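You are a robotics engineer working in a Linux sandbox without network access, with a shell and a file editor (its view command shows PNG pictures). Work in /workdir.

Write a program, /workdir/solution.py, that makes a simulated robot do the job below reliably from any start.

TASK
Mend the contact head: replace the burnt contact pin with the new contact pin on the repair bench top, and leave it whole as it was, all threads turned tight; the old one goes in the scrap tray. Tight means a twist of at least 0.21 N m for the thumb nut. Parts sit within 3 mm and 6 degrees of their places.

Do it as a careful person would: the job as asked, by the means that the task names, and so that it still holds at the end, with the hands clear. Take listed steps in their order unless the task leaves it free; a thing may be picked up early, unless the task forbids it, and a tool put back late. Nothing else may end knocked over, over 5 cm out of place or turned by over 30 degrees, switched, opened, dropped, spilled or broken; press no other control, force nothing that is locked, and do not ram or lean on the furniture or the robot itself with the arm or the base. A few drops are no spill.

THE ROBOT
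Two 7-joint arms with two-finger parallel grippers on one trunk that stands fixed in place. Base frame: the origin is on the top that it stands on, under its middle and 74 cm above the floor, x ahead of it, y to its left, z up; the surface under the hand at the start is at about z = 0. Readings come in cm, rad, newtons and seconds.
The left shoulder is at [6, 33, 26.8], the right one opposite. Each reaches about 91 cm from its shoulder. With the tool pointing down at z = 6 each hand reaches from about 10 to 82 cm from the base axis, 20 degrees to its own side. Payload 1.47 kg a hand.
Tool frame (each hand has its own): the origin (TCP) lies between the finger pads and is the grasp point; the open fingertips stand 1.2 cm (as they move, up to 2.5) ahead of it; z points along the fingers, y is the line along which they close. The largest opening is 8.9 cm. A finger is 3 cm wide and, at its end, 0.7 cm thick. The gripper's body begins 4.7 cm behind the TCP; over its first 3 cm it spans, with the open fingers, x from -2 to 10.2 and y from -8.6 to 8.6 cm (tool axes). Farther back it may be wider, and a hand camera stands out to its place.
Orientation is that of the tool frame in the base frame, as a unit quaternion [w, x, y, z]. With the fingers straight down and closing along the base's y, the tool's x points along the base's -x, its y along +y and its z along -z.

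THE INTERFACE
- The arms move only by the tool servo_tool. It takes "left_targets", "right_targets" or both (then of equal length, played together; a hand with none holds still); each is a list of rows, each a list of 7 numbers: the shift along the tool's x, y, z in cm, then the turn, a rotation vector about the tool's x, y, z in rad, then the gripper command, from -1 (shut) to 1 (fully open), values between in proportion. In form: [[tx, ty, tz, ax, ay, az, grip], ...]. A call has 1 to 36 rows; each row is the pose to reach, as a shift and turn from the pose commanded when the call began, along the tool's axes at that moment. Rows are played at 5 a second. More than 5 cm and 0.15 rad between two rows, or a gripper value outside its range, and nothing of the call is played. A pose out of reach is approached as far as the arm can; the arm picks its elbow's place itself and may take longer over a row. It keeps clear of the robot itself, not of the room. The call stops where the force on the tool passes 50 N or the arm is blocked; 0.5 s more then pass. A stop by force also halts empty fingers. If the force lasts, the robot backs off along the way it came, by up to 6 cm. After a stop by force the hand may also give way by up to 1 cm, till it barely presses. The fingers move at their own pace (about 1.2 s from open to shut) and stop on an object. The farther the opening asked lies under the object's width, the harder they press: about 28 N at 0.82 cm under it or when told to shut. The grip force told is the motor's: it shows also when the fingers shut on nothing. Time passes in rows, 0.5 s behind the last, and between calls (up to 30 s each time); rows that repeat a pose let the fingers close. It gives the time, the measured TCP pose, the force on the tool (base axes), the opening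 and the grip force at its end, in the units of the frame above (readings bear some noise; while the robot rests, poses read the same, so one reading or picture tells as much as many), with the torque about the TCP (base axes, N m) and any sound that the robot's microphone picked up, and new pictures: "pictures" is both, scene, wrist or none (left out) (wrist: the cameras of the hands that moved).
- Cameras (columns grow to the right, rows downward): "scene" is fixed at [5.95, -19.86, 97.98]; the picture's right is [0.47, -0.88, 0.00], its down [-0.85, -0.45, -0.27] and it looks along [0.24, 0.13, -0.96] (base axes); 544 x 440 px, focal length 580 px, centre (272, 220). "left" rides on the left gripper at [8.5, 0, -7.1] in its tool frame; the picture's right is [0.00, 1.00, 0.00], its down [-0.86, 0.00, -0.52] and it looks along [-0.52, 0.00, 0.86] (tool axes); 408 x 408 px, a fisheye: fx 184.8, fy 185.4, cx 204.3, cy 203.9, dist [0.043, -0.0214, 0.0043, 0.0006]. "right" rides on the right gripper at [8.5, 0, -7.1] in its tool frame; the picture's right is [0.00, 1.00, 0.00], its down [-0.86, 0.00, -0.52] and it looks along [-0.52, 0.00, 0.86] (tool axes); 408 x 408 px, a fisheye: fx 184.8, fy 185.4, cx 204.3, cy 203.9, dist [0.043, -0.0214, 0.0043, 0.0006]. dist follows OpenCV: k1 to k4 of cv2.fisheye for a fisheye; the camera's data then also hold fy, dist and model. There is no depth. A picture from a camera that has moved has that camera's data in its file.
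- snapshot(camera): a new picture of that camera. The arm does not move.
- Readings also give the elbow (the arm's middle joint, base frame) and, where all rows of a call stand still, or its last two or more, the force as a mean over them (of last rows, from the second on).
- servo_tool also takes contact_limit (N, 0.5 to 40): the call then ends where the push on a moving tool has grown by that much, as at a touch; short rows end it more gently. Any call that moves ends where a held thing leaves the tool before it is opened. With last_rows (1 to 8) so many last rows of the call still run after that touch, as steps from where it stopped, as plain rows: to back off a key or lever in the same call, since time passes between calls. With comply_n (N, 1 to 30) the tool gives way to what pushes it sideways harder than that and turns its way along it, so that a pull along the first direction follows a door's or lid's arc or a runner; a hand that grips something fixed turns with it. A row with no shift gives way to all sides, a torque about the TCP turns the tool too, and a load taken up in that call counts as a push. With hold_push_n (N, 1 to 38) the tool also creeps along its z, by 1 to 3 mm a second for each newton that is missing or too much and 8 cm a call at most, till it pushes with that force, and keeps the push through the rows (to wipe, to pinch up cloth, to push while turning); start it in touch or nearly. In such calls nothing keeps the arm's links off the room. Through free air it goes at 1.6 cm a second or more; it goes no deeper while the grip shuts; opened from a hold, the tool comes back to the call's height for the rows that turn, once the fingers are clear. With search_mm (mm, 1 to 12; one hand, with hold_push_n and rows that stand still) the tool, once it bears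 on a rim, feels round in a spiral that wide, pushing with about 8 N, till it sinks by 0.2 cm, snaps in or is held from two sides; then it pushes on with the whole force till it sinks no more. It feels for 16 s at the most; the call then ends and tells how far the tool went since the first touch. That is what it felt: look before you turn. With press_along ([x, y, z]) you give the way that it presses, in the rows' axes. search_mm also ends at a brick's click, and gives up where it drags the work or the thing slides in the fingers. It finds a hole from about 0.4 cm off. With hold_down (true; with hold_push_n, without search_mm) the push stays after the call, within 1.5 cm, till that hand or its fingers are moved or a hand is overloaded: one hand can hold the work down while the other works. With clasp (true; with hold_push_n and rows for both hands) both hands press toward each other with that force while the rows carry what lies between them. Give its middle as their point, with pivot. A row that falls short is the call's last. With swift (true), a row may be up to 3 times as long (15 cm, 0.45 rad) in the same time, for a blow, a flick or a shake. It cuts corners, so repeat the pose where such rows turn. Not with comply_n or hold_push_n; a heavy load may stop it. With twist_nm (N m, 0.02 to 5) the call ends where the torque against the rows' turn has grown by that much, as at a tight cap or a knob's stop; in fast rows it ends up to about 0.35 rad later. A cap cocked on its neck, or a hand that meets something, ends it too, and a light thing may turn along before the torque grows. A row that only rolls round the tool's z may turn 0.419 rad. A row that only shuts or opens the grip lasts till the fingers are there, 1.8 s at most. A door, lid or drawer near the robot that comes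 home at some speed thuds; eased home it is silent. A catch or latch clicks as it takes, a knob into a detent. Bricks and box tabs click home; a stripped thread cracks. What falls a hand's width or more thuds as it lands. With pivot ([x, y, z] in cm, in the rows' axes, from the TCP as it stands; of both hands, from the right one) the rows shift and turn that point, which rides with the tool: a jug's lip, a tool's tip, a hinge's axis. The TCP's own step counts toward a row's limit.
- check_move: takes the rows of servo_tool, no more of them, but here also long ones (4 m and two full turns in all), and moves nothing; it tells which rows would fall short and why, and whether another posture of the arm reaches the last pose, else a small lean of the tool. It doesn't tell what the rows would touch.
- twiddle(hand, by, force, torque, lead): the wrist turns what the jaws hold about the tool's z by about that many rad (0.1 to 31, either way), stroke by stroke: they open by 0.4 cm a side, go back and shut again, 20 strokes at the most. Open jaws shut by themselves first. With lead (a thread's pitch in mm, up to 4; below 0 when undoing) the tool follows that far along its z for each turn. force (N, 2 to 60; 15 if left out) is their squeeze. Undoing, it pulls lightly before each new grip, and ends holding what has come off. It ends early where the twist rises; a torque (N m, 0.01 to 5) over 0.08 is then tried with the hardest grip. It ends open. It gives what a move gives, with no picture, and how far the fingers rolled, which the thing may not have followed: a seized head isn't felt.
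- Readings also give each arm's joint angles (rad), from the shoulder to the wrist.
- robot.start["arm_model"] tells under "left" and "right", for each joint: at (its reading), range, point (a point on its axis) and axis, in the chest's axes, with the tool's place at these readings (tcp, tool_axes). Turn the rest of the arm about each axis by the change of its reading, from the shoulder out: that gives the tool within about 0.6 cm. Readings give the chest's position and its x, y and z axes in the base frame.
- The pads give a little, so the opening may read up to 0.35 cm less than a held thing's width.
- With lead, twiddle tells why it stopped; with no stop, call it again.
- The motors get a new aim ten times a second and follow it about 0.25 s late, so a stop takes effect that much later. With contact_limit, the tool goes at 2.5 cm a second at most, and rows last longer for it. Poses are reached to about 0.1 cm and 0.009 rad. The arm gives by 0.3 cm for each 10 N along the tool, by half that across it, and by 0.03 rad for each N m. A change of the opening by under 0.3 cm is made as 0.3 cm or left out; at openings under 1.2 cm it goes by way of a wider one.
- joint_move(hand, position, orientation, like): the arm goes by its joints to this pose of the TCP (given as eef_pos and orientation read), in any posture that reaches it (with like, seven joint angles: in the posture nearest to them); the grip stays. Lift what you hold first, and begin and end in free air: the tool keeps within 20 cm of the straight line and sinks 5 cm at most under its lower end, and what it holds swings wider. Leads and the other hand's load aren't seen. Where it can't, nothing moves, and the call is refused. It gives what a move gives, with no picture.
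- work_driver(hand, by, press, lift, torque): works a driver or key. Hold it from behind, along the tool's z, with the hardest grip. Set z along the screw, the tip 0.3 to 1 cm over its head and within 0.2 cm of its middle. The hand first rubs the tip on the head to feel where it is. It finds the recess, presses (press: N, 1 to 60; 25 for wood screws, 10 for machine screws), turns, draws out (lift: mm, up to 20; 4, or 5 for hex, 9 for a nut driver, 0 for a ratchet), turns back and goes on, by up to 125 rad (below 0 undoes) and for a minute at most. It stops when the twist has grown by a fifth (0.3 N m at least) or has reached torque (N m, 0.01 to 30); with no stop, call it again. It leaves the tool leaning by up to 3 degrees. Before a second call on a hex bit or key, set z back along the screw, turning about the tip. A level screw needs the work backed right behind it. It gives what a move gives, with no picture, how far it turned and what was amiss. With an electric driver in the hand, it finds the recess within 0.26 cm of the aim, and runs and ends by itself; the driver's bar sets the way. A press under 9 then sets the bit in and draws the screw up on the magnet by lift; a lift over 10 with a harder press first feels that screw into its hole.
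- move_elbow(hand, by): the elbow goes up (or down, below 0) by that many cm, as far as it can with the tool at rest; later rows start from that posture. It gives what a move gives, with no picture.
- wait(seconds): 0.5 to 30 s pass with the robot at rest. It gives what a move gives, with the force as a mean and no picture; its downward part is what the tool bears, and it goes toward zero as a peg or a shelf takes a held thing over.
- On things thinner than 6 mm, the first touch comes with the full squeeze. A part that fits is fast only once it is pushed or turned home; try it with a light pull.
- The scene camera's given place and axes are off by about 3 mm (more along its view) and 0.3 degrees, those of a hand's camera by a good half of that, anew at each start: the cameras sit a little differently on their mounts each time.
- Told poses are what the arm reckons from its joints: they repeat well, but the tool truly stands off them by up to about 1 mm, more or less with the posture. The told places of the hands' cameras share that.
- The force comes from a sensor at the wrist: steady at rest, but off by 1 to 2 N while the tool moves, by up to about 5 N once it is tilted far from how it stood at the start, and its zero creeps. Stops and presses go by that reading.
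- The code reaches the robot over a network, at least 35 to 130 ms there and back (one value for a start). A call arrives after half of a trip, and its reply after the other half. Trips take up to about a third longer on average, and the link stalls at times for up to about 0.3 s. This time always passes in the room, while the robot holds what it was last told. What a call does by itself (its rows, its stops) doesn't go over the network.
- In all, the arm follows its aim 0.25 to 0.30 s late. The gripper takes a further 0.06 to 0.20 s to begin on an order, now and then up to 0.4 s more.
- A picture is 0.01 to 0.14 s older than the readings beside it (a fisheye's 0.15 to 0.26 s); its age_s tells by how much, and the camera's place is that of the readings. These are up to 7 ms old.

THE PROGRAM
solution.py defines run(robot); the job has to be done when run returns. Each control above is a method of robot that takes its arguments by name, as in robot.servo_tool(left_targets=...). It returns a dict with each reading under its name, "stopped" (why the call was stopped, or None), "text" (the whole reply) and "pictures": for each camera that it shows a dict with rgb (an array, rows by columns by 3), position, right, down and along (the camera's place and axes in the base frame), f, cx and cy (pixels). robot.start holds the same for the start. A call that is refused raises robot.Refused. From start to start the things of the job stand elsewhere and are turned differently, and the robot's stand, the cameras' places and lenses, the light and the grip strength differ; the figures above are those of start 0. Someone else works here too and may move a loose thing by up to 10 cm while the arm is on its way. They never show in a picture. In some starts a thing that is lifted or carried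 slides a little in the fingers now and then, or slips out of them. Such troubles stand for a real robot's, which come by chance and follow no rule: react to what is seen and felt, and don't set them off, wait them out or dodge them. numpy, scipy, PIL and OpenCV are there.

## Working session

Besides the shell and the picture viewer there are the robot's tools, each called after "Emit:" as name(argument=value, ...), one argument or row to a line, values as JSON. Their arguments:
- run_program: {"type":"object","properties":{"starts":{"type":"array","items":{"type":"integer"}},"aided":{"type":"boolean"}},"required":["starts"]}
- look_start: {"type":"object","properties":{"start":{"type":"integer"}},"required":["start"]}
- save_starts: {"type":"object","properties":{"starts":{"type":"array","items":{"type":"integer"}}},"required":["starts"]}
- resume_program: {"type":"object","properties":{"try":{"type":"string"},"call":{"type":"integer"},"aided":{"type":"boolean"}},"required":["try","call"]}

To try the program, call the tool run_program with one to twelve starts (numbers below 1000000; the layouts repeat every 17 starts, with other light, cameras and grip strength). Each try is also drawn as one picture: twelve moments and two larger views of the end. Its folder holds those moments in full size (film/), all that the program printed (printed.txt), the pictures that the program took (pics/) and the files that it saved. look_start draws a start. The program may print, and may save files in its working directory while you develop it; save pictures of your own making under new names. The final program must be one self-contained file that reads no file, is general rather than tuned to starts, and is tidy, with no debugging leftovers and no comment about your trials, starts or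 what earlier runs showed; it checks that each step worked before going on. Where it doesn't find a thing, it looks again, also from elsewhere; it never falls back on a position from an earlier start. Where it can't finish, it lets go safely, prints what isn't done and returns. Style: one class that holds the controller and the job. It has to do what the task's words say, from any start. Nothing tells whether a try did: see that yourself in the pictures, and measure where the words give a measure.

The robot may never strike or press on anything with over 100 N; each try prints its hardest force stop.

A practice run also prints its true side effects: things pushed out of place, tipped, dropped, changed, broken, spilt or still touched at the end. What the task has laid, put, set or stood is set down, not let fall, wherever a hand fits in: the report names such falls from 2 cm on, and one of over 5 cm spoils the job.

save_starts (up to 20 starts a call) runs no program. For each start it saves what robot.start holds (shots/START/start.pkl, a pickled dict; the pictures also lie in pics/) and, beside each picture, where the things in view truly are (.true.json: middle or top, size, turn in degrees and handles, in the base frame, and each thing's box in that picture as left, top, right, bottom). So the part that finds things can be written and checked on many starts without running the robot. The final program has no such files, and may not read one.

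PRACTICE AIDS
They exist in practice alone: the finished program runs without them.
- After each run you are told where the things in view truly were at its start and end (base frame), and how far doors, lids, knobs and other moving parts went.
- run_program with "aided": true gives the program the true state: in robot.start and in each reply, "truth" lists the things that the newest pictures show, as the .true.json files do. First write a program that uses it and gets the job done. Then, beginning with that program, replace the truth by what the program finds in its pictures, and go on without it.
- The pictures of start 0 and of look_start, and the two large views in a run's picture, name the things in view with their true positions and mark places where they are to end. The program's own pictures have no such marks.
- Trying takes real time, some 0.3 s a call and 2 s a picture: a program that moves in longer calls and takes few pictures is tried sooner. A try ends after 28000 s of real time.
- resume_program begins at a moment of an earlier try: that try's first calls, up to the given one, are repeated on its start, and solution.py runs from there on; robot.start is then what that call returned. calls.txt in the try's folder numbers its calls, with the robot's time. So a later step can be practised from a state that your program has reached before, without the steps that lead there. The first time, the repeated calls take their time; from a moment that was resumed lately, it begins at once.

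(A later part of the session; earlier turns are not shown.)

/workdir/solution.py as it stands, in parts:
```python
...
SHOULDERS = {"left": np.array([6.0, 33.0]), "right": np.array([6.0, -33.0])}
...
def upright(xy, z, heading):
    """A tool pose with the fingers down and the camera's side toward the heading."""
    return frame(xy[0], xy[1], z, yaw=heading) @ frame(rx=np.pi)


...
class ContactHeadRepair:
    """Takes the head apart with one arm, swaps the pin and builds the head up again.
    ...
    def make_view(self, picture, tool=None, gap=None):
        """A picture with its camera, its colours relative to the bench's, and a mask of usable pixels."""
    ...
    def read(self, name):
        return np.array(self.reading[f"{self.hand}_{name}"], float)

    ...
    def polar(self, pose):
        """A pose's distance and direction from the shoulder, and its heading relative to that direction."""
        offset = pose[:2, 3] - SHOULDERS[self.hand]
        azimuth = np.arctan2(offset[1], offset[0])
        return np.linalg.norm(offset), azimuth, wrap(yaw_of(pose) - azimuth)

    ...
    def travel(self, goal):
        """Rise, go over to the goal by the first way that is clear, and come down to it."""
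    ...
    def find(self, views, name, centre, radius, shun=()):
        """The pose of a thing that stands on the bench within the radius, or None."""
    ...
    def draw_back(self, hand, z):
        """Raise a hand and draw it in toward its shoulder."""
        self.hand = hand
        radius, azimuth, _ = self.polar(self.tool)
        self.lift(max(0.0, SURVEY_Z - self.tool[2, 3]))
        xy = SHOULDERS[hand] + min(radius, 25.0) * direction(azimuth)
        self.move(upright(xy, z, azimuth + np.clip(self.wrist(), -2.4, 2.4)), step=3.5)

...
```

```bash
cd /workdir; ls -l --time-style=full-iso runs/013_start*/{trace.txt,solution.py}; grep -v TRUE runs/013_start0/trace.txt | cut -c1-170 | head -70; echo; grep -v TRUE runs/013_start2/trace.txt | cut -c1-170 | head -50
```

```text
-rw-r--r-- 1 agent agent 56504 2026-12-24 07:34:15.294512558 +0000 runs/013_start0/solution.py
-rw-r--r-- 1 agent agent  5126 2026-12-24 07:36:17.125969954 +0000 runs/013_start0/trace.txt
-rw-r--r-- 1 agent agent 56504 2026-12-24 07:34:14.994759659 +0000 runs/013_start15/solution.py
-rw-r--r-- 1 agent agent  5228 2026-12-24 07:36:26.351724715 +0000 runs/013_start15/trace.txt
-rw-r--r-- 1 agent agent 56504 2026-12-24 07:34:14.880354514 +0000 runs/013_start2/solution.py
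-rw-r--r-- 1 agent agent  4430 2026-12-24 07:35:19.581038438 +0000 runs/013_start2/trace.txt
> survey
    search 0.88@(25.9,-18.0) 0.40@(43.3,16.8) 0.39@(6.4,29.1)
    fit head [26.01 -17.94 0.00|0.0 0.0 135.2] 0.97
  #1 2 servo 3 [46.19, 1.26, 32.05] F [0.1, 0.1, 0.0] Tz -0.01 gap 8.88 0.0 J7 -2.45 
  #2 6 servo 11 [25.64, 17.45, 58.02] F [0.1, 0.1, 0.1] Tz 0.01 gap 8.88 0.1 J7 -2.49 
  #3 7 servo 1 [44.92, -44.08, 31.95] F [0.2, 0.1, 0.0] Tz -0.01 gap 8.88 0.0 J7 2.64 
  #4 9 servo 5 [30.07, -39.87, 32.03] F [0.2, 0.1, 0.2] Tz 0.01 gap 8.88 0.0 J7 2.04 
  #5 11 servo 11 [26.07, -17.91, 32.09] F [0.1, 0.0, -0.1] Tz 0.0 gap 8.88 0.1 J7 1.61 
  #6 12 servo 1 [26.05, -17.93, 31.97] F [0.1, 0.1, 0.1] Tz 0.01 gap 8.88 0.0 J7 1.60 
    #8 PIC 0
  #9 18 servo 19 [25.97, -17.93, 31.94] F [0.1, 0.0, -0.1] Tz 0.0 gap 8.88 0.0 J7 -0.17 
  #10 18 servo 1 [26.09, -18.01, 32.07] F [0.1, 0.2, -0.1] Tz 0.0 gap 8.88 0.0 J7 -0.17 
    #12 PIC 1
  #13 24 servo 19 [25.99, -17.96, 31.98] F [-0.1, -0.1, -0.2] Tz 0.0 gap 8.88 0.1 J7 -2.00 
  #14 25 servo 1 [26.01, -17.95, 31.96] F [0.1, 0.1, 0.0] Tz 0.0 gap 8.88 0.0 J7 -2.00 
    #16 PIC 2
    fit head [26.24 -17.79 0.00|0.0 0.0 134.8] 0.87
    search 1.00@(19.0,5.0) 0.45@(22.3,1.1) 0.44@(15.7,8.9)
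    fit tray [19.05 4.66 0.00|0.0 0.0 135.1] 0.70
    search 0.88@(45.4,-11.5) 0.14@(47.5,-11.2) 0.13@(43.6,-12.4)
    fit new pin [45.46 -11.57 0.00|0.0 0.0 0.0] 0.89
  #17 29 servo 8 [26.24, -17.71, 15.03] F [0.2, 0.1, 0.1] Tz 0.01 gap 8.88 0.0 J7 -2.12 
  #18 30 servo 1 [26.28, -17.79, 15.03] F [0.0, 0.0, 0.1] Tz 0.01 gap 8.88 0.0 J7 -2.12 
    #20 PIC 3
  #21 34 servo 14 [26.27, -17.8, 14.98] F [0.1, 0.1, 0.1] Tz 0.0 gap 8.88 0.0 J7 -0.80 
  #22 35 servo 1 [26.25, -17.79, 14.98] F [0.0, 0.1, 0.1] Tz 0.0 gap 8.88 0.0 J7 -0.80 
    #24 PIC 4
  #25 40 servo 14 [26.22, -17.79, 15.07] F [0.1, 0.0, 0.2] Tz 0.0 gap 8.88 0.0 J7 0.59 
  #26 40 servo 1 [26.2, -17.8, 14.96] F [0.2, 0.1, 0.3] Tz 0.01 gap 8.88 0.0 J7 0.58 
    #28 PIC 5
  #29 45 servo 14 [26.21, -17.85, 14.98] F [0.0, 0.1, 0.2] Tz 0.0 gap 8.88 0.1 J7 1.90 
  #30 46 servo 1 [26.3, -17.8, 14.94] F [0.1, 0.1, 0.2] Tz 0.0 gap 8.88 0.0 J7 1.90 
    #32 PIC 6
    fit head [26.12 -17.65 0.00|0.0 0.0 135.0] 0.97
    fit head [26.16 -17.81 0.00|0.0 0.0 135.0] 0.97 mount [-0.022 -0.093 -0.155] [0.04 0.04 0.02]
    = pin_colours [0. 1. 1.]
> unscrew nut
    = stroke_range [-2.333  3.067]
  > reach_round nut
    #33 49 servo 7 [31.49, -23.15, 13.48] F [0.1, 0.2, 0.2] Tz -0.01 gap 4.52 0.0 J7 2.27 
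    #34 50 servo 1 [31.5, -23.15, 13.13] F [0.3, 0.1, 0.2] Tz -0.01 gap 4.52 0.0 J7 2.27 
      #36 PIC 7
      fit head [26.15 -17.80 0.00|0.0 0.0 135.1] 1.00
    #37 52 servo 1 [31.56, -23.17, 12.43] F [0.3, 0.1, 0.4] Tz 0.0 gap 4.52 0.1 J7 2.27 
    #38 53 servo 4 [31.55, -23.21, 10.64] F [0.2, 0.2, 0.2] Tz 0.0 gap 4.52 0.1 J7 2.26 
    #39 55 servo 4 [31.56, -23.18, 10.02] F [0.1, 0.2, 0.4] Tz 0.0 gap 4.52 0.0 J7 2.27 
  #40 59 servo 16 [31.54, -23.2, 10.13] F [1.9, -2.6, 0.2] Tz -0.02 gap 3.0 21.5 J7 -2.52 
  #41 63 servo 16 [31.5, -23.11, 10.18] F [0.3, 0.1, 0.2] Tz -0.01 gap 4.08 0.2 J7 2.27 
  #42 64 servo 1 [31.58, -23.21, 10.07] F [0.2, 0.2, 0.3] Tz 0.01 gap 4.08 0.1 J7 2.27 
  #43 68 servo 16 [31.51, -23.2, 10.26] F [-2.4, -0.8, 1.6] Tz 0.01 gap 2.96 21.4 J7 -2.52 
  #44 72 servo 16 [31.54, -23.21, 10.24] F [0.2, 0.2, 0.1] Tz 0.0 gap 4.16 0.2 J7 2.27 
  #45 73 servo 1 [31.48, -23.12, 10.22] F [0.2, 0.2, 0.2] Tz -0.01 gap 4.16 0.0 J7 2.27 
  #46 78 servo 16 [31.53, -23.21, 10.33] F [-2.3, -0.9, 2.1] Tz -0.03 gap 2.96 22.2 J7 -2.52 
  #47 82 servo 16 [31.56, -23.2, 10.35] F [0.2, 0.0, 0.3] Tz -0.01 gap 4.12 0.0 J7 2.26 
  #48 86 servo 16 [31.52, -23.19, 10.46] F [0.5, -3.7, -0.6] Tz -0.01 gap 3.0 22.0 J7 -2.52 
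  #49 90 servo 16 [31.53, -23.17, 10.51] F [0.0, 0.1, 0.1] Tz 0.0 gap 4.16 0.1 J7 2.27 
  #50 91 servo 1 [31.56, -23.14, 10.43] F [0.2, 0.2, 0.3] Tz 0.01 gap 4.16 0.1 J7 2.27 
  #51 95 servo 16 [31.51, -23.2, 10.53] F [0.5, -4.3, -0.7] Tz -0.03 gap 2.96 22.0 J7 -2.54 
  #52 99 servo 16 [31.57, -23.13, 10.61] F [0.1, 0.0, 0.2] Tz 0.01 gap 4.16 0.1 J7 2.27 
  #53 100 servo 1 [31.52, -23.19, 10.57] F [0.2, 0.0, 0.1] Tz 0.01 gap 4.16 0.1 J7 2.27 
  #54 104 servo 16 [31.47, -23.19, 10.66] F [-0.4, 0.4, 0.2] Tz 0.0 gap 2.96 21.9 J7 -2.52 
  #55 106 servo 3 [31.47, -23.19, 10.66] F [0.0, 0.1, 0.3] Tz -0.02 gap 2.96 27.3 J7 -2.52 
    #56 107 servo 3 [31.47, -23.19, 10.67] F [1.1, 0.5, -2.8] Tz -0.02 gap 2.96 27.4 J7 -2.52 
    #57 108 servo 3 [31.47, -23.19, 10.67] F [1.8, 0.8, -6.0] Tz -0.01 gap 2.96 27.6 J7 -2.52 

> survey
    search 0.86@(20.5,14.7) 0.45@(5.2,-30.3) 0.41@(4.9,31.8)
    fit head [20.72 14.79 0.00|0.0 0.0 90.0] 0.93
  #1 2 servo 1 [46.22, 2.27, 31.97] F [-0.2, 0.2, 0.0] Tz -0.01 gap 8.88 0.2 J7 -2.40 
  #2 5 servo 12 [24.75, -16.52, 58.04] F [0.2, 0.2, -0.2] Tz 0.0 gap 8.88 0.1 J7 -2.45 
  #3 6 servo 1 [37.38, 52.04, 35.5] F [0.1, 0.0, 0.0] Tz 0.0 gap 8.88 0.1 J7 2.52 
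  #4 7 servo 4 [27.44, 45.95, 32.0] F [-0.1, -0.1, 0.0] Tz 0.0 gap 8.88 0.1 J7 2.30 
  #5 11 servo 15 [20.62, 14.84, 32.06] F [0.2, 0.0, -0.2] Tz 0.0 gap 8.88 0.1 J7 1.67 
  #6 12 servo 1 [20.75, 14.8, 31.98] F [0.1, -0.2, -0.1] Tz -0.01 gap 8.88 0.1 J7 1.67 
    #8 PIC 0
  #9 18 servo 19 [20.75, 14.8, 32.05] F [0.2, -0.2, 0.0] Tz -0.01 gap 8.88 0.1 J7 -0.08 
  #10 18 servo 1 [20.7, 14.8, 31.94] F [0.2, -0.1, -0.2] Tz -0.01 gap 8.88 0.0 J7 -0.07 
    #12 PIC 1
  #13 24 servo 19 [20.75, 14.83, 31.97] F [0.2, -0.3, 0.2] Tz 0.0 gap 8.88 0.0 J7 -1.86 
  #14 25 servo 1 [20.65, 14.76, 31.97] F [0.4, -0.3, 0.1] Tz 0.0 gap 8.88 0.1 J7 -1.85 
    #16 PIC 2
    fit head [20.54 14.08 0.00|0.0 0.0 90.3] 0.86
    search 1.00@(31.9,35.4) 0.46@(32.2,40.5) 0.44@(32.2,30.3)
    fit tray [31.97 35.27 0.00|0.0 0.0 89.9] 0.61
    search 0.78@(19.0,-15.9) 0.45@(19.0,-18.0) 0.29@(19.3,-13.8)
    fit new pin [19.10 -16.48 0.00|0.0 0.0 0.0] 0.65
  #17 30 servo 8 [20.49, 14.02, 15.05] F [0.2, -0.2, 0.2] Tz 0.0 gap 8.88 0.0 J7 -1.98 
  #18 31 servo 1 [20.52, 14.07, 15.03] F [0.1, -0.2, 0.2] Tz 0.0 gap 8.88 0.0 J7 -1.99 
    #20 PIC 3
  #21 35 servo 14 [20.51, 14.1, 14.94] F [0.3, 0.0, 0.2] Tz -0.01 gap 8.88 0.0 J7 -0.65 
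  #22 36 servo 1 [20.55, 14.05, 15.09] F [-0.1, -0.2, 0.0] Tz 0.0 gap 8.88 0.0 J7 -0.67 
    #24 PIC 4
  #25 41 servo 14 [20.56, 14.05, 14.96] F [0.1, -0.1, -0.1] Tz -0.01 gap 8.88 0.0 J7 0.69 
  #26 42 servo 1 [20.55, 14.04, 15.05] F [-0.1, 0.0, -0.1] Tz -0.01 gap 8.88 0.1 J7 0.69 
    #28 PIC 5
  #29 46 servo 14 [20.57, 14.11, 14.94] F [0.4, -0.1, 0.0] Tz -0.01 gap 8.88 0.1 J7 2.00 
  #30 47 servo 1 [20.58, 14.1, 15.06] F [0.3, -0.1, 0.1] Tz 0.0 gap 8.88 0.1 J7 1.99 
    #32 PIC 6
    fit head [20.96 14.41 0.00|0.0 0.0 90.1] 0.46
    search 0.78@(20.8,14.7) -1.00@(3.7,-2.7) -1.00@(3.7,-2.7)
    fit head [20.97 14.41 0.00|0.0 0.0 90.1] 0.47
    search 0.78@(20.8,14.7) 0.31@(28.3,14.4) 0.29@(13.6,14.1)
    fit head [20.97 14.41 0.00|0.0 0.0 90.1] 0.47
  > seek head
    #33 51 servo 4 [20.49, 14.05, 17.98] F [0.0, -0.2, 0.3] Tz 0.0 gap 8.88 0.1 J7 1.88 
    #34 52 servo 1 [20.57, 14.09, 18.0] F [-0.1, -0.3, 0.0] Tz 0.0 gap 8.88 0.1 J7 1.87 
      #36 PIC 7
    #37 57 servo 19 [20.57, 14.06, 17.96] F [0.1, -0.2, 0.1] Tz 0.0 gap 8.88 0.0 J7 0.04 
    #38 58 servo 1 [20.59, 14.08, 18.08] F [0.2, -0.5, -0.2] Tz -0.01 gap 8.88 0.0 J7 0.04 
      #40 PIC 8
    #41 64 servo 19 [20.48, 14.1, 17.98] F [0.2, -0.4, -0.3] Tz 0.0 gap 8.88 0.0 J7 -1.79 
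    #42 64 servo 1 [20.54, 14.05, 17.97] F [0.2, -0.2, -0.2] Tz -0.01 gap 8.88 0.1 J7 -1.79 
      #44 PIC 9
      search 0.75@(20.8,14.4) 0.29@(13.6,13.8) 0.29@(28.0,13.8)
      fit head [21.01 14.16 0.00|0.0 0.0 90.1] 0.45
```

```bash
cd /workdir; cat > dev/t2.py <<'E'

def run(robot):
    s=ContactHeadRepair(robot); scene=s.make_view(s.reading["pictures"]["scene"]); H=s.find([scene],'head',(28.,0.),40.)
    w,i=sorted(SHOULDERS,key=lambda h:np.linalg.norm(SHOULDERS[h]-H[:2,3])); s.draw_back(i,58.); s.draw_back(w,32.)
    f=open('trace.txt','w'); az=s.polar(H)[1]
    s.travel(upright(H[:2,3],18,az+.8)); T0=s.tool; cmd=np.zeros(3)
    def go(d,tag,rows=1,**kw):
        nonlocal cmd
        d=np.array(d,float); cmd=cmd+d
        s.reading=robot.servo_tool(**{w+'_targets':[[*(d*(k+1)/rows),0,0,0,1] for k in range(rows)]},**kw)
        E=np.linalg.inv(T0)@s.tool; print(tag,cmd.round(2),'err',(E[:3,3]-cmd).round(2),(Rotation.from_matrix(E[:3,:3]).as_rotvec()*1000).round(0),s.read('joint angles'),file=f)
    np.set_printoptions(suppress=True,linewidth=200)
    for k in range(3): go((0,0,0),'zero')
    s.reading=robot.wait(seconds=1); print('wait',(np.linalg.inv(T0)@s.tool)[:3,3].round(2),file=f)
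    for d in [(.03,0,0)]*5+[(-.03,0,0)]*5+[(0,.03,0)]*5+[(0,-.03,0)]*5: go(d,'tiny')
    for k in range(10): go((0,0,.15),'down')
    go((0,0,-1.5),'up')
    for k in range(3): go((0,0,.5),'down3',3)
    go((0,0,-1.5),'up')
    for k in range(3): go((0,0,.5),'downC',3,contact_limit=3)
    for k in range(3): go((0,0,-1.5),'up'); go((0,0,1.5),'downC',10,contact_limit=3)
    for k in range(3): go((0,0,-.5),'up'); go((0,0,.5),'downC',3,contact_limit=3)
    for k in range(3): go((0.04,0,-.5),'up'); go((0,0,.5),'downC',3,contact_limit=3)
    s.reading=robot.wait(seconds=1); print('wait',((np.linalg.inv(T0)@s.tool)[:3,3]-cmd).round(2),file=f)
E
cat src/*.py dev/t2.py > solution.py
```

```text
(no output)
```

Emit:
run_program(
  starts=[0,2],
  aided=true,
)

```text
start 0: the program ran to its end; ended at 75 s after 67 calls; force stops 0; side effects: none; picture: runs/014_start0/film.png
truly, at the start (base frame, cm): contact pin middle [24.0, -15.8, 6.3], turned -45.0 degrees; contact pin middle [26.0, -17.8, 6.3], turned -45.0 degrees; contact pin middle [45.5, -11.5, 3.1], turned -67.0 degrees; guide bar middle [26.0, -17.8, 6.1], turned -45.0 degrees; clamp bar middle [26.0, -17.8, 7.0], turned -45.0 degrees; thumb nut middle [20.6, -12.4, 8.1], turned -45.0 degrees; thumb nut middle [31.4, -23.2, 8.1], turned -45.0 degrees; burnt contact pin middle [28.0, -19.8, 6.3], turned -45.0 degrees; scrap tray top [19.0, 4.8, 0.4], turned -45.0 degrees; leaflet middle [55.3, 3.8, 13.3], turned -49.0 degrees; contact head body middle [26.0, -17.8, 4.6], turned -45.0 degrees; scrap tray middle [19.0, 4.8, 1.3], turned -45.0 degrees
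truly, at the end (base frame, cm): contact pin middle [24.0, -15.8, 6.3], turned -45.0 degrees; contact pin middle [26.0, -17.8, 6.3], turned -45.0 degrees; contact pin middle [45.5, -11.5, 3.1], turned -67.0 degrees; guide bar middle [26.0, -17.8, 6.1], turned -45.0 degrees; clamp bar middle [26.0, -17.8, 7.0], turned -45.0 degrees; thumb nut middle [20.6, -12.4, 8.1], turned -45.0 degrees; thumb nut middle [31.4, -23.2, 8.1], turned -45.0 degrees; burnt contact pin middle [28.0, -19.8, 6.3], turned -45.0 degrees; scrap tray top [19.0, 4.8, 0.4], turned -45.0 degrees; contact head body middle [26.0, -17.8, 4.6], turned -45.0 degrees; scrap tray middle [19.0, 4.8, 1.3], turned -45.0 degrees; leaflet middle [55.3, 3.8, 13.3], turned -49.0 degrees

start 2: the program ran to its end; ended at 77 s after 67 calls; force stops 0; side effects: none; picture: runs/014_start2/film.png
truly, at the start (base frame, cm): contact pin middle [20.8, 16.8, 6.3], turned -90.0 degrees; contact pin middle [20.8, 14.0, 6.3], turned -90.0 degrees; contact pin middle [19.0, -16.0, 3.1], turned 9.0 degrees; guide bar middle [20.8, 14.0, 6.1], turned -90.0 degrees; clamp bar middle [20.8, 14.0, 7.0], turned -90.0 degrees; thumb nut middle [20.8, 21.6, 8.1], turned -90.0 degrees; thumb nut middle [20.8, 6.4, 8.1], turned -90.0 degrees; burnt contact pin middle [20.8, 11.2, 6.3], turned -90.0 degrees; scrap tray top [31.8, 35.0, 0.4], turned -90.0 degrees; leaflet middle [56.1, 21.9, 13.3], turned -91.0 degrees; scrap tray middle [31.8, 35.0, 1.3], turned -90.0 degrees; contact head body middle [20.8, 14.0, 4.6], turned -90.0 degrees
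truly, at the end (base frame, cm): contact pin middle [20.8, 16.8, 6.3], turned -90.0 degrees; contact pin middle [20.8, 14.0, 6.3], turned -90.0 degrees; contact pin middle [19.0, -16.0, 3.1], turned 9.0 degrees; guide bar middle [20.8, 14.0, 6.1], turned -90.0 degrees; clamp bar middle [20.8, 14.0, 7.0], turned -90.0 degrees; thumb nut middle [20.8, 21.6, 8.1], turned -90.0 degrees; thumb nut middle [20.8, 6.4, 8.1], turned -90.0 degrees; burnt contact pin middle [20.8, 11.2, 6.3], turned -90.0 degrees; scrap tray top [31.8, 35.0, 0.4], turned -90.0 degrees; contact head body middle [20.8, 14.0, 4.6], turned -90.0 degrees; scrap tray middle [31.8, 35.0, 1.3], turned -90.0 degrees; leaflet middle [56.1, 21.9, 13.3], turned -91.0 degrees
```

```bash
cd /workdir; cat runs/014_start0/trace.txt; cut -c1-62 runs/014_start2/trace.txt
```

```text
zero [0. 0. 0.] err [-0.04  0.   -0.05] [-3.  0. -0.] [ 0.539 -0.77   0.098  2.815  0.082  1.096 -0.871]
zero [0. 0. 0.] err [-0.02  0.02 -0.07] [-3.  0. -0.] [ 0.539 -0.77   0.098  2.815  0.082  1.096 -0.871]
zero [0. 0. 0.] err [-0.02  0.02 -0.06] [-3.  0. -0.] [ 0.539 -0.77   0.098  2.815  0.082  1.096 -0.871]
wait [-0.02  0.02 -0.06]
tiny [0.03 0.   0.  ] err [-0.05  0.02 -0.06] [-3.  0. -0.] [ 0.539 -0.77   0.098  2.815  0.082  1.096 -0.871]
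tiny [0.06 0.   0.  ] err [-0.01 -0.06 -0.05] [-3.  0. -0.] [ 0.541 -0.77   0.101  2.815  0.084  1.096 -0.869]
tiny [0.09 0.   0.  ] err [ 0.01  0.06 -0.04] [-0.  0.  0.] [ 0.539 -0.764  0.101  2.812  0.084  1.094 -0.869]
tiny [0.12 0.   0.  ] err [-0.02  0.05 -0.05] [-3.  0. -0.] [ 0.539 -0.764  0.101  2.812  0.084  1.094 -0.869]
tiny [0.15 0.   0.  ] err [-0.05  0.05 -0.05] [-3.  0. -0.] [ 0.539 -0.764  0.101  2.812  0.084  1.094 -0.869]
tiny [0.12 0.   0.  ] err [-0.02  0.05 -0.05] [-3.  0. -0.] [ 0.539 -0.764  0.101  2.812  0.084  1.094 -0.869]
tiny [0.09 0.   0.  ] err [ 0.01  0.05 -0.05] [-3.  0. -0.] [ 0.539 -0.764  0.101  2.812  0.084  1.094 -0.869]
tiny [0.06 0.   0.  ] err [ 0.04  0.05 -0.05] [-3.  0. -0.] [ 0.539 -0.764  0.101  2.812  0.084  1.094 -0.869]
tiny [0.03 0.   0.  ] err [-0.06  0.02 -0.03] [-1.  2. -0.] [ 0.539 -0.77   0.098  2.815  0.082  1.096 -0.871]
tiny [0. 0. 0.] err [-0.02  0.02 -0.03] [-3.  0. -0.] [ 0.539 -0.77   0.098  2.815  0.082  1.096 -0.871]
tiny [0.   0.03 0.  ] err [-0.02 -0.01 -0.03] [-3.  0. -0.] [ 0.539 -0.77   0.098  2.815  0.082  1.096 -0.871]
tiny [0.   0.06 0.  ] err [-0.02 -0.04 -0.03] [-3.  0. -0.] [ 0.539 -0.77   0.098  2.815  0.082  1.096 -0.871]
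tiny [0.   0.09 0.  ] err [ 0.03  0.02 -0.04] [-0.  0.  0.] [ 0.538 -0.764  0.098  2.813  0.082  1.094 -0.871]
tiny [0.   0.12 0.  ] err [ 0.03 -0.01 -0.04] [-3.  0. -0.] [ 0.538 -0.764  0.098  2.813  0.082  1.094 -0.871]
tiny [0.   0.15 0.  ] err [-0.06  0.02 -0.03] [-3.  0. -0.] [ 0.536 -0.766  0.096  2.813  0.08   1.094 -0.874]
tiny [0.   0.12 0.  ] err [-0.05  0.05 -0.04] [-3.  0. -0.] [ 0.536 -0.766  0.096  2.813  0.08   1.094 -0.874]
tiny [0.   0.09 0.  ] err [-0.05  0.08 -0.03] [-3.  0. -0.] [ 0.536 -0.764  0.096  2.813  0.08   1.094 -0.874]
tiny [0.   0.06 0.  ] err [ 0.05  0.04 -0.  ] [-3.  0. -0.] [ 0.539 -0.764  0.098  2.813  0.082  1.094 -0.871]
tiny [0.   0.03 0.  ] err [-0.01  0.01 -0.02] [-3.  0. -0.] [ 0.539 -0.77   0.098  2.815  0.082  1.096 -0.871]
tiny [0. 0. 0.] err [-0.01  0.04 -0.01] [-3.  0. -0.] [ 0.539 -0.77   0.098  2.815  0.082  1.096 -0.871]
down [0.   0.   0.15] err [-0.01  0.02 -0.06] [-0.  0.  0.] [ 0.539 -0.768  0.098  2.819  0.082  1.093 -0.871]
down [0.  0.  0.3] err [-0.01  0.   -0.08] [-0.  0.  0.] [ 0.539 -0.766  0.099  2.82   0.082  1.087 -0.871]
down [0.   0.   0.45] err [-0.01  0.02 -0.03] [-0.  0.  0.] [ 0.539 -0.763  0.099  2.826  0.084  1.08  -0.871]
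down [0.  0.  0.6] err [-0.    0.01 -0.06] [-3.  0. -0.] [ 0.539 -0.761  0.099  2.827  0.084  1.075 -0.871]
down [0.   0.   0.75] err [-0.01  0.01 -0.1 ] [-0.  0.  0.] [ 0.539 -0.759  0.099  2.831  0.084  1.072 -0.871]
down [0.  0.  0.9] err [ 0.    0.03 -0.04] [-0.  0.  0.] [ 0.539 -0.756  0.099  2.834  0.084  1.063 -0.871]
down [0.   0.   1.05] err [-0.02 -0.   -0.07] [-0.  0.  0.] [ 0.539 -0.756  0.101  2.838  0.084  1.059 -0.871]
down [0.  0.  1.2] err [-0.05  0.    0.01] [-0.  0.  0.] [ 0.541 -0.752  0.101  2.843  0.086  1.052 -0.871]
down [0.   0.   1.35] err [-0.04  0.   -0.02] [-0.  0.  0.] [ 0.541 -0.75   0.101  2.847  0.086  1.047 -0.871]
down [0.  0.  1.5] err [-0.02  0.04 -0.09] [-0.  0.  0.] [ 0.541 -0.749  0.101  2.848  0.086  1.042 -0.871]
up [ 0.  0. -0.] err [-0.03  0.01 -0.  ] [-1.  2. -0.] [ 0.539 -0.771  0.098  2.817  0.082  1.094 -0.869]
down3 [0.  0.  0.5] err [-0.02  0.01 -0.06] [-0.  0.  0.] [ 0.541 -0.763  0.099  2.826  0.082  1.08  -0.869]
down3 [0. 0. 1.] err [ 0.01  0.03 -0.1 ] [-0.  0.  0.] [ 0.541 -0.754  0.099  2.834  0.084  1.061 -0.871]
down3 [0.  0.  1.5] err [-0.02  0.01 -0.03] [-0.  0.  0.] [ 0.541 -0.747  0.101  2.848  0.086  1.042 -0.871]
up [ 0.  0. -0.] err [ 0.01  0.01 -0.02] [-1.  2. -0.] [ 0.541 -0.77   0.098  2.815  0.08   1.094 -0.869]
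downC [0.  0.  0.5] err [ 0.01  0.06 -0.07] [-0.  0.  0.] [ 0.541 -0.761  0.098  2.824  0.082  1.079 -0.869]
downC [0. 0. 1.] err [ 0.01  0.06 -0.11] [-0.  0.  0.] [ 0.541 -0.754  0.099  2.836  0.082  1.061 -0.869]
downC [0.  0.  1.5] err [-0.06  0.02 -0.05] [-0.  0.  0.] [ 0.541 -0.749  0.099  2.848  0.084  1.042 -0.871]
up [ 0.  0. -0.] err [-0.03  0.03 -0.03] [-1.  2. -0.] [ 0.541 -0.77   0.096  2.817  0.08   1.094 -0.869]
downC [0.  0.  1.5] err [-0.04  0.03 -0.06] [-0.  0.  0.] [ 0.543 -0.747  0.099  2.848  0.084  1.042 -0.869]
up [ 0.  0. -0.] err [-0.    0.05 -0.06] [-1.  2. -0.] [ 0.541 -0.77   0.096  2.815  0.08   1.094 -0.869]
downC [0.  0.  1.5] err [-0.05  0.02 -0.03] [-0.  0.  0.] [ 0.543 -0.747  0.098  2.848  0.082  1.042 -0.869]
up [ 0.  0. -0.] err [-0.02  0.06 -0.05] [-1.  2. -0.] [ 0.543 -0.77   0.094  2.817  0.079  1.094 -0.869]
downC [0.  0.  1.5] err [-0.08  0.03 -0.02] [-0.  0.  0.] [ 0.545 -0.749  0.098  2.85   0.082  1.042 -0.869]
up [0. 0. 1.] err [-0.06  0.02 -0.05] [-1.  2. -0.] [ 0.543 -0.757  0.096  2.838  0.08   1.059 -0.869]
downC [0.  0.  1.5] err [-0.08  0.03 -0.1 ] [-0.  0.  0.] [ 0.545 -0.749  0.096  2.848  0.082  1.044 -0.869]
up [0. 0. 1.] err [-0.01  0.09 -0.1 ] [-1.  2. -0.] [ 0.543 -0.756  0.096  2.836  0.08   1.059 -0.869]
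downC [0.  0.  1.5] err [-0.03  0.04 -0.05] [-0.  0.  0.] [ 0.545 -0.747  0.096  2.848  0.082  1.042 -0.869]
up [0. 0. 1.] err [-0.06  0.04 -0.1 ] [-1.  2. -0.] [ 0.545 -0.759  0.096  2.838  0.08   1.061 -0.869]
downC [0.  0.  1.5] err [-0.05  0.04 -0.07] [-0.  0.  0.] [ 0.545 -0.747  0.096  2.847  0.08   1.042 -0.869]
up [0.04 0.   1.  ] err [ 0.02  0.01 -0.06] [-1.  2. -0.] [ 0.546 -0.756  0.098  2.838  0.082  1.059 -0.866]
downC [0.04 0.   1.5 ] err [-0.02  0.01 -0.07] [-0.  0.  0.] [ 0.546 -0.747  0.098  2.847  0.082  1.042 -0.867]
up [0.08 0.   1.  ] err [-0.02  0.08 -0.05] [-1.  2. -0.] [ 0.545 -0.75   0.096  2.836  0.08   1.058 -0.866]
downC [0.08 0.   1.5 ] err [-0.04  0.04 -0.07] [-0.  0.  0.] [ 0.546 -0.744  0.098  2.847  0.082  1.04  -0.866]
up [0.12 0.   1.  ] err [-0.01  0.01 -0.08] [-1.  2. -0.] [ 0.546 -0.754  0.098  2.836  0.082  1.058 -0.866]
downC [0.12 0.   1.5 ] err [-0.04  0.01 -0.05] [-0.  0.  0.] [ 0.546 -0.744  0.098  2.847  0.082  1.04  -0.866]
wait [-0.03  0.02 -0.07]
zero [0. 0. 0.] err [ 0.05  0.1  -0.05] [ 4. 10. -0.] [ 0.515 
zero [0. 0. 0.] err [ 0.05  0.1  -0.04] [ 2. 10. -0.] [ 0.515 
zero [0. 0. 0.] err [ 0.05  0.1  -0.05] [ 2. 10. -0.] [ 0.515 
wait [ 0.05  0.1  -0.04]
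tiny [0.03 0.   0.  ] err [ 0.02  0.1  -0.04] [ 2. 10. -0.] [ 
tiny [0.06 0.   0.  ] err [-0.01  0.1  -0.04] [ 2. 10. -0.] [ 
tiny [0.09 0.   0.  ] err [ 0.06  0.03 -0.03] [ 2. 10. -0.] [ 
tiny [0.12 0.   0.  ] err [ 0.02  0.03 -0.03] [ 4. 10. -0.] [ 
tiny [0.15 0.   0.  ] err [-0.01  0.03 -0.03] [ 4. 10. -0.] [ 
tiny [0.12 0.   0.  ] err [ 0.02  0.03 -0.03] [ 4. 10. -0.] [ 
tiny [0.09 0.   0.  ] err [ 0.05  0.03 -0.03] [ 4. 10. -0.] [ 
tiny [0.06 0.   0.  ] err [ 0.08  0.03 -0.03] [ 4. 10. -0.] [ 
tiny [0.03 0.   0.  ] err [ 0.03  0.1  -0.16] [ 2. 10. -0.] [ 
tiny [0. 0. 0.] err [ 0.06  0.1  -0.14] [ 4. 10. -0.] [ 0.515 
tiny [0.   0.03 0.  ] err [ 0.06  0.07 -0.15] [ 4. 10. -0.] [ 
tiny [0.   0.06 0.  ] err [ 0.06  0.04 -0.15] [ 4. 10. -0.] [ 
tiny [0.   0.09 0.  ] err [ 0.06  0.01 -0.15] [ 4. 10. -0.] [ 
tiny [0.   0.12 0.  ] err [ 0.03  0.1  -0.14] [ 2. 10. -0.] [ 
tiny [0.   0.15 0.  ] err [ 0.03  0.06 -0.13] [ 4. 10. -0.] [ 
tiny [0.   0.12 0.  ] err [ 0.03  0.09 -0.13] [ 2. 10. -0.] [ 
tiny [0.   0.09 0.  ] err [ 0.03  0.12 -0.13] [ 4. 10. -0.] [ 
tiny [0.   0.06 0.  ] err [ 0.05  0.04 -0.13] [ 4. 10. -0.] [ 
tiny [0.   0.03 0.  ] err [ 0.05  0.09 -0.14] [ 4. 10. -0.] [ 
tiny [0. 0. 0.] err [ 0.05  0.12 -0.14] [ 4. 10. -0.] [ 0.515 
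down [0.   0.   0.15] err [ 0.07  0.08 -0.05] [ 4. 10. -0.] [ 
down [0.  0.  0.3] err [ 0.05  0.09 -0.12] [ 2. 10. -0.] [ 0.5
down [0.   0.   0.45] err [ 0.06  0.1  -0.11] [ 2. 10. -0.] [ 
down [0.  0.  0.6] err [ 0.05  0.1  -0.06] [ 4. 10. -0.] [ 0.5
down [0.   0.   0.75] err [ 0.05  0.1  -0.11] [ 4. 10. -0.] [ 
down [0.  0.  0.9] err [ 0.06  0.09 -0.05] [ 4.  8. -0.] [ 0.5
down [0.   0.   1.05] err [ 0.07  0.1  -0.09] [ 4. 10. -0.] [ 
down [0.  0.  1.2] err [ 0.07  0.08 -0.14] [ 4. 10. -0.] [ 0.5
down [0.   0.   1.35] err [ 0.07  0.09 -0.05] [ 4. 10. -0.] [ 
down [0.  0.  1.5] err [ 0.05  0.1  -0.08] [ 4. 10. -0.] [ 0.5
up [ 0.  0. -0.] err [ 0.02  0.1  -0.07] [ 2. 10. -0.] [ 0.515
down3 [0.  0.  0.5] err [ 0.04  0.13 -0.11] [ 4. 10. -0.] [ 0.
down3 [0. 0. 1.] err [ 0.06  0.08 -0.13] [ 4. 10. -0.] [ 0.518
down3 [0.  0.  1.5] err [ 0.08  0.1  -0.1 ] [ 4.  8. -0.] [ 0.
up [ 0.  0. -0.] err [-0.01  0.04 -0.07] [ 2. 10. -0.] [ 0.517
downC [0.  0.  0.5] err [ 0.07  0.07 -0.09] [ 4. 10. -0.] [ 0.
downC [0. 0. 1.] err [ 0.06  0.11 -0.1 ] [ 4. 10. -0.] [ 0.518
downC [0.  0.  1.5] err [ 0.05  0.05 -0.03] [ 4.  8. -0.] [ 0.
up [ 0.  0. -0.] err [ 0.05  0.09 -0.1 ] [ 2. 10. -0.] [ 0.515
downC [0.  0.  1.5] err [ 0.05  0.09 -0.08] [ 4. 10. -0.] [ 0.
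up [ 0.  0. -0.] err [ 0.    0.05 -0.08] [ 2. 10. -0.] [ 0.517
downC [0.  0.  1.5] err [ 0.05  0.1  -0.07] [ 4.  8. -0.] [ 0.
up [ 0.  0. -0.] err [ 0.04  0.09 -0.11] [ 2. 10. -0.] [ 0.515
downC [0.  0.  1.5] err [ 0.05  0.09 -0.09] [ 4.  8. -0.] [ 0.
up [0. 0. 1.] err [ 0.02  0.06 -0.11] [ 2. 10. -0.] [ 0.518 -0
downC [0.  0.  1.5] err [ 0.06  0.08 -0.07] [ 4.  8. -0.] [ 0.
up [0. 0. 1.] err [ 0.04  0.09 -0.09] [ 2. 10. -0.] [ 0.518 -0
downC [0.  0.  1.5] err [ 0.07  0.08 -0.06] [ 4.  8. -0.] [ 0.
up [0. 0. 1.] err [ 0.06  0.06 -0.08] [ 2. 10. -0.] [ 0.518 -0
downC [0.  0.  1.5] err [ 0.08  0.05 -0.04] [ 4. 10. -0.] [ 0.
up [0.04 0.   1.  ] err [ 0.02  0.1  -0.11] [ 2. 10. -0.] [ 0.
downC [0.04 0.   1.5 ] err [ 0.05  0.09 -0.09] [ 4. 10. -0.] [
up [0.08 0.   1.  ] err [ 0.08  0.03 -0.04] [ 2. 10. -0.] [ 0.
downC [0.08 0.   1.5 ] err [ 0.05  0.07 -0.04] [ 4.  8. -0.] [
up [0.12 0.   1.  ] err [ 0.02  0.08 -0.08] [ 2. 10. -0.] [ 0.
downC [0.12 0.   1.5 ] err [ 0.03  0.07 -0.1 ] [ 4.  8. -0.] [
wait [ 0.04  0.08 -0.12]
```

```bash
cd /workdir && ls && cat build.sh && wc -l src/* dev/* && cat src/a_head.py
```

```text
__pycache__
build.sh
dev
pics
runs
shots
solution.py
src
start0
#!/bin/sh
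cd /workdir
if [ "$1" = final ]; then cat src/*.py > solution.py; else cat src/*.py dev/tail.py > solution.py; fi
python3 -m py_compile solution.py && wc -l solution.py
  178 src/a_head.py
  187 src/b_vision.py
   43 src/c_search.py
  181 src/d_motion.py
  483 src/e_job.py
   61 dev/base.py
   27 dev/cam.py
   20 dev/e1.py
   12 dev/e2.py
   32 dev/e3.py
   19 dev/e4.py
   21 dev/e5.py
   41 dev/geo.py
   74 dev/j1.py
   74 dev/m.py
   25 dev/maps.py
   26 dev/off.py
   14 dev/show.py
    6 dev/t1.py
   24 dev/t2.py
   53 dev/tail.py
 1601 total
"""Replace the burnt pin of the contact head. Lengths are in cm, angles in rad, forces in N."""
from types import SimpleNamespace

import cv2
import numpy as np
from scipy.ndimage import map_coordinates
from scipy.spatial.transform import Rotation

UP = np.array([0.0, 0.0, 1.0])
SHOULDERS = {"left": np.array([6.0, 33.0]), "right": np.array([6.0, -33.0])}
FULL_GAP = 8.88
FINGERTIP = 2.46  # how far nearly shut fingers reach past the TCP
WRIST_RANGE = 2.7  # greatest angle between the hand's heading and the arm's direction
CELL = 0.3  # grid of the maps that pictures are laid onto

# The head, in its own frame: x along the bars, z up from the bench.
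PLATE_Z, DISC_Z, TOP_Z = 1.63, 5.0, 9.4
STUD_X, STUD_TOP = 7.6, 9.2
SOCKET_X = (-2.8, 0.0, 2.8)
PITCH = 0.125
TRAY_FLOOR = 0.4
CARRY_Z = 11.0  # the lowest point of the hand or its load travels this high
SURVEY_Z = 32.0  # above everything that stands on the bench
TWIST = 0.3  # N m, well over the 0.21 that counts as tight

# For each part: the width that the jaws take, and the fingertips' height over its foot.
GRASPS = {"nut": (3.0, 0.18), "clamp bar": (2.6, 0.14), "guide bar": (3.4, 0.14),
          "new pin": (1.2, 3.3), "burnt pin": (1.2, 3.3)}

# Weights on bench-relative RGB under which a surface is brighter than what lies beside it.
CONTRAST = {
    "light": (0.4, 0.3, 0.3),
    "dark": (-0.4, -0.4, -0.3),
    "green": (-0.6, 2.4, -2.0),
    "gold": (1.3, 0.3, -1.8),
    "red": (1.0, -0.6, -0.5),
}


def wrap(angle):
    return (angle + np.pi) % (2 * np.pi) - np.pi


def unit(vectors):
    return vectors / np.maximum(np.linalg.norm(vectors, axis=-1, keepdims=True), 1e-9)


def ramp(value, low, high):
    return np.clip((value - low) / (high - low), 0, 1)


def direction(angle):
    return np.array([np.cos(angle), np.sin(angle)])


def frame(x=0.0, y=0.0, z=0.0, rx=0.0, ry=0.0, yaw=0.0):
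    """A 4 x 4 pose from a shift and a rotation vector."""
    pose = np.eye(4)
    pose[:3, :3] = Rotation.from_rotvec([rx, ry, yaw]).as_matrix()
    pose[:3, 3] = x, y, z
    return pose


def upright(xy, z, heading):
    """A tool pose with the fingers down and the camera's side toward the heading."""
    return frame(xy[0], xy[1], z, yaw=heading) @ frame(rx=np.pi)


def raised(pose, by):
    return frame(z=by) @ pose


def placed(pose, points):
    return np.asarray(points) @ pose[:3, :3].T + pose[:3, 3]


def yaw_of(pose):
    return np.arctan2(pose[1, 0], pose[0, 0])


def solid(colour, size, z0, z1, at=(0.0, 0.0), shows="outline"):
    """An upright cylinder (size: radius) or box (size: two half lengths) with points along its edges.

    shows tells which edges a picture can be trusted for: the whole "outline", its upper part (the "skyline"),
    the top "rim", the rim of a "hole", or "nothing" for a solid that only hides others.
    """
    if np.isscalar(size):
        count = int(np.clip(size * 20, 12, 96))
        sides = direction(np.arange(count) * 2 * np.pi / count).T
        reach = np.full(count, size)
        rim, rim_sides = sides * size, sides
        corners = unit(sides + np.roll(sides, -1, 0)) * size
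    else:
        sides = np.array([[1.0, 0], [0, 1], [-1, 0], [0, -1]])
        reach = np.tile(size, 2)
        corners = (sides + np.roll(sides, -1, 0)) * size
        counts = [max(2, int(size[(k + 1) % 2] * 5)) for k in range(4)]
        rim = np.vstack([np.linspace(corners[k - 1], corners[k], n + 2)[1:-1] for k, n in enumerate(counts)])
        rim_sides = np.repeat(sides, counts, 0)

    def lifted(flat, z=0.0):
        return np.c_[flat, np.full(len(flat), z)]

    ups = np.tile(UP, (len(rim), 1))
    edges = [(lifted(rim + at, z1), lifted(rim_sides), ups)]
    if shows == "outline":
        edges.append((lifted(rim + at, z0), lifted(rim_sides), -ups))
        for z in np.linspace(z0, z1, int((z1 - z0) / 0.25) + 2)[1:-1]:
            edges.append((lifted(corners + at, z), lifted(sides), lifted(np.roll(sides, -1, 0))))
    points, faces_a, faces_b = (np.vstack(column) for column in zip(*edges))
    return SimpleNamespace(
        colour=colour, shows=shows, points=points, faces_a=faces_a, faces_b=faces_b,
        normals=np.vstack([lifted(sides), UP, -UP]), offsets=np.r_[reach + sides @ at, z1, -z0])


def bar(colour, half_width, thickness, stud_hole, pin_hole):
    holes = [(stud_hole, x) for x in (-STUD_X, STUD_X)] + [(pin_hole, x) for x in SOCKET_X]
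    return [solid(colour, (9.2, half_width), 0, thickness)] + [
        solid(None, radius, 0, thickness, (x, 0), "hole") for radius, x in holes]


def pin(colour):
    return [solid("gold", 0.42, 0, 1.75), solid("gold", 0.87, 1.75, 2.3), solid("gold", 0.6, 2.3, 3.7),
            solid(colour, 0.6, 3.7, 5.5), solid(colour, 0.47, 5.5, 5.9), solid(colour, 0.26, 5.9, 6.08)]


def patch(material, z, weight, band, half=(0.0, 0.0), x=0.0):
    """A level area that should (or, with a weight below zero, should not) look like a material.

    It is made of the points whose distance from a rectangle round (x, 0) lies within band.
    """
    return SimpleNamespace(material=material, z=z, weight=weight, band=band, half=half, x=x)


SCREWS = [(x, y) for x in (-8.5, 8.5) for y in (-5.0, 5.0)]
SHAPES = {
    "head": [solid("green", (10.0, 6.5), 0, PLATE_Z, shows="skyline"),
             solid("light", 5.6, PLATE_Z, DISC_Z, shows="rim"),
             solid(None, (9.5, 2.1), DISC_Z, TOP_Z, shows="nothing")]
    + [solid(None, 1.0, PLATE_Z, DISC_Z, (x, 0), "nothing") for x in (-STUD_X, STUD_X)]
    + [solid("dark", 0.173, PLATE_Z, PLATE_Z + 0.54, at, "hole") for at in SCREWS],
    "nut": [solid("dark", 1.5, 0.56, 1.47), solid("dark", 0.455, 0, 1.47, shows="hole")],
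    "clamp bar": bar(None, 1.3, 0.8, 0.47, 0.745),
    "guide bar": bar("green", 1.7, 1.0, 0.47, 0.68),
    "new pin": pin("gold"),
    "burnt pin": pin("dark"),
    "tray": [solid("red", (6.5, 5.0), 0.8, 2.5)],
}
PATCHES = {
    "head": [patch("green", PLATE_Z, 0.35, (0.01, 1.3), (8.5, 5.0)), patch("bench", 1.0, 0.2, (0.8, 2.5), (10.0, 6.5)),
             patch("light", DISC_Z, 0.45, (2.5, 5.2)), patch("light", DISC_Z, -0.3, (6.3, 7.5)),
             patch("gold", 8.0, 0.3, (0, 0.6), (2.8, 0.0))],
    "nut": [patch("dark", 1.2, 1.0, (0, 1.3)), patch("dark", 1.2, -1.0, (2.1, 2.8))],
    "clamp bar": [patch("steel", 0.8, 1.2, (0, 0.01), (9.0, 1.1)), patch("steel", 0.8, -1.0, (0.6, 1.6), (9.2, 1.3))],
    "guide bar": [patch("green", 0.8, 1.1, (0, 0.01), (9.0, 1.5)), patch("green", 0.8, -1.0, (0.7, 1.7), (9.2, 1.7))],
    "new pin": [patch("gold", 2.0, 0.35, (0, 0.7)), patch("gold", 3.8, 0.35, (0, 0.45)), patch("gold", 5.6, 0.3, (0, 0.4)),
                patch("gold", 8.5, -0.3, (0, 0.4)), patch("light", 3.0, -0.7, (1.3, 2.5))],
    "tray": [patch("red", 1.5, 1.0, (0, 0.01), (6.2, 4.7)), patch("red", 1.5, -1.0, (0.9, 2.0), (6.5, 5.0))],
}


class ContactHeadRepair:
    """Takes the head apart with one arm, swaps the pin and builds the head up again.

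    A LookupError means that a part has to be found and picked up anew, a RuntimeError that the job cannot go on.
    """

    def __init__(self, robot):
        self.robot = robot
        self.reading = robot.start
        self.hand = "right"
        self.gap = FULL_GAP  # the opening last asked for
        self.mount = np.zeros(6)  # how far the hand's camera sits off its told place
        self.things = []
        self.held = None
        self.head = self.tray = None
        self.bench_map = None
```

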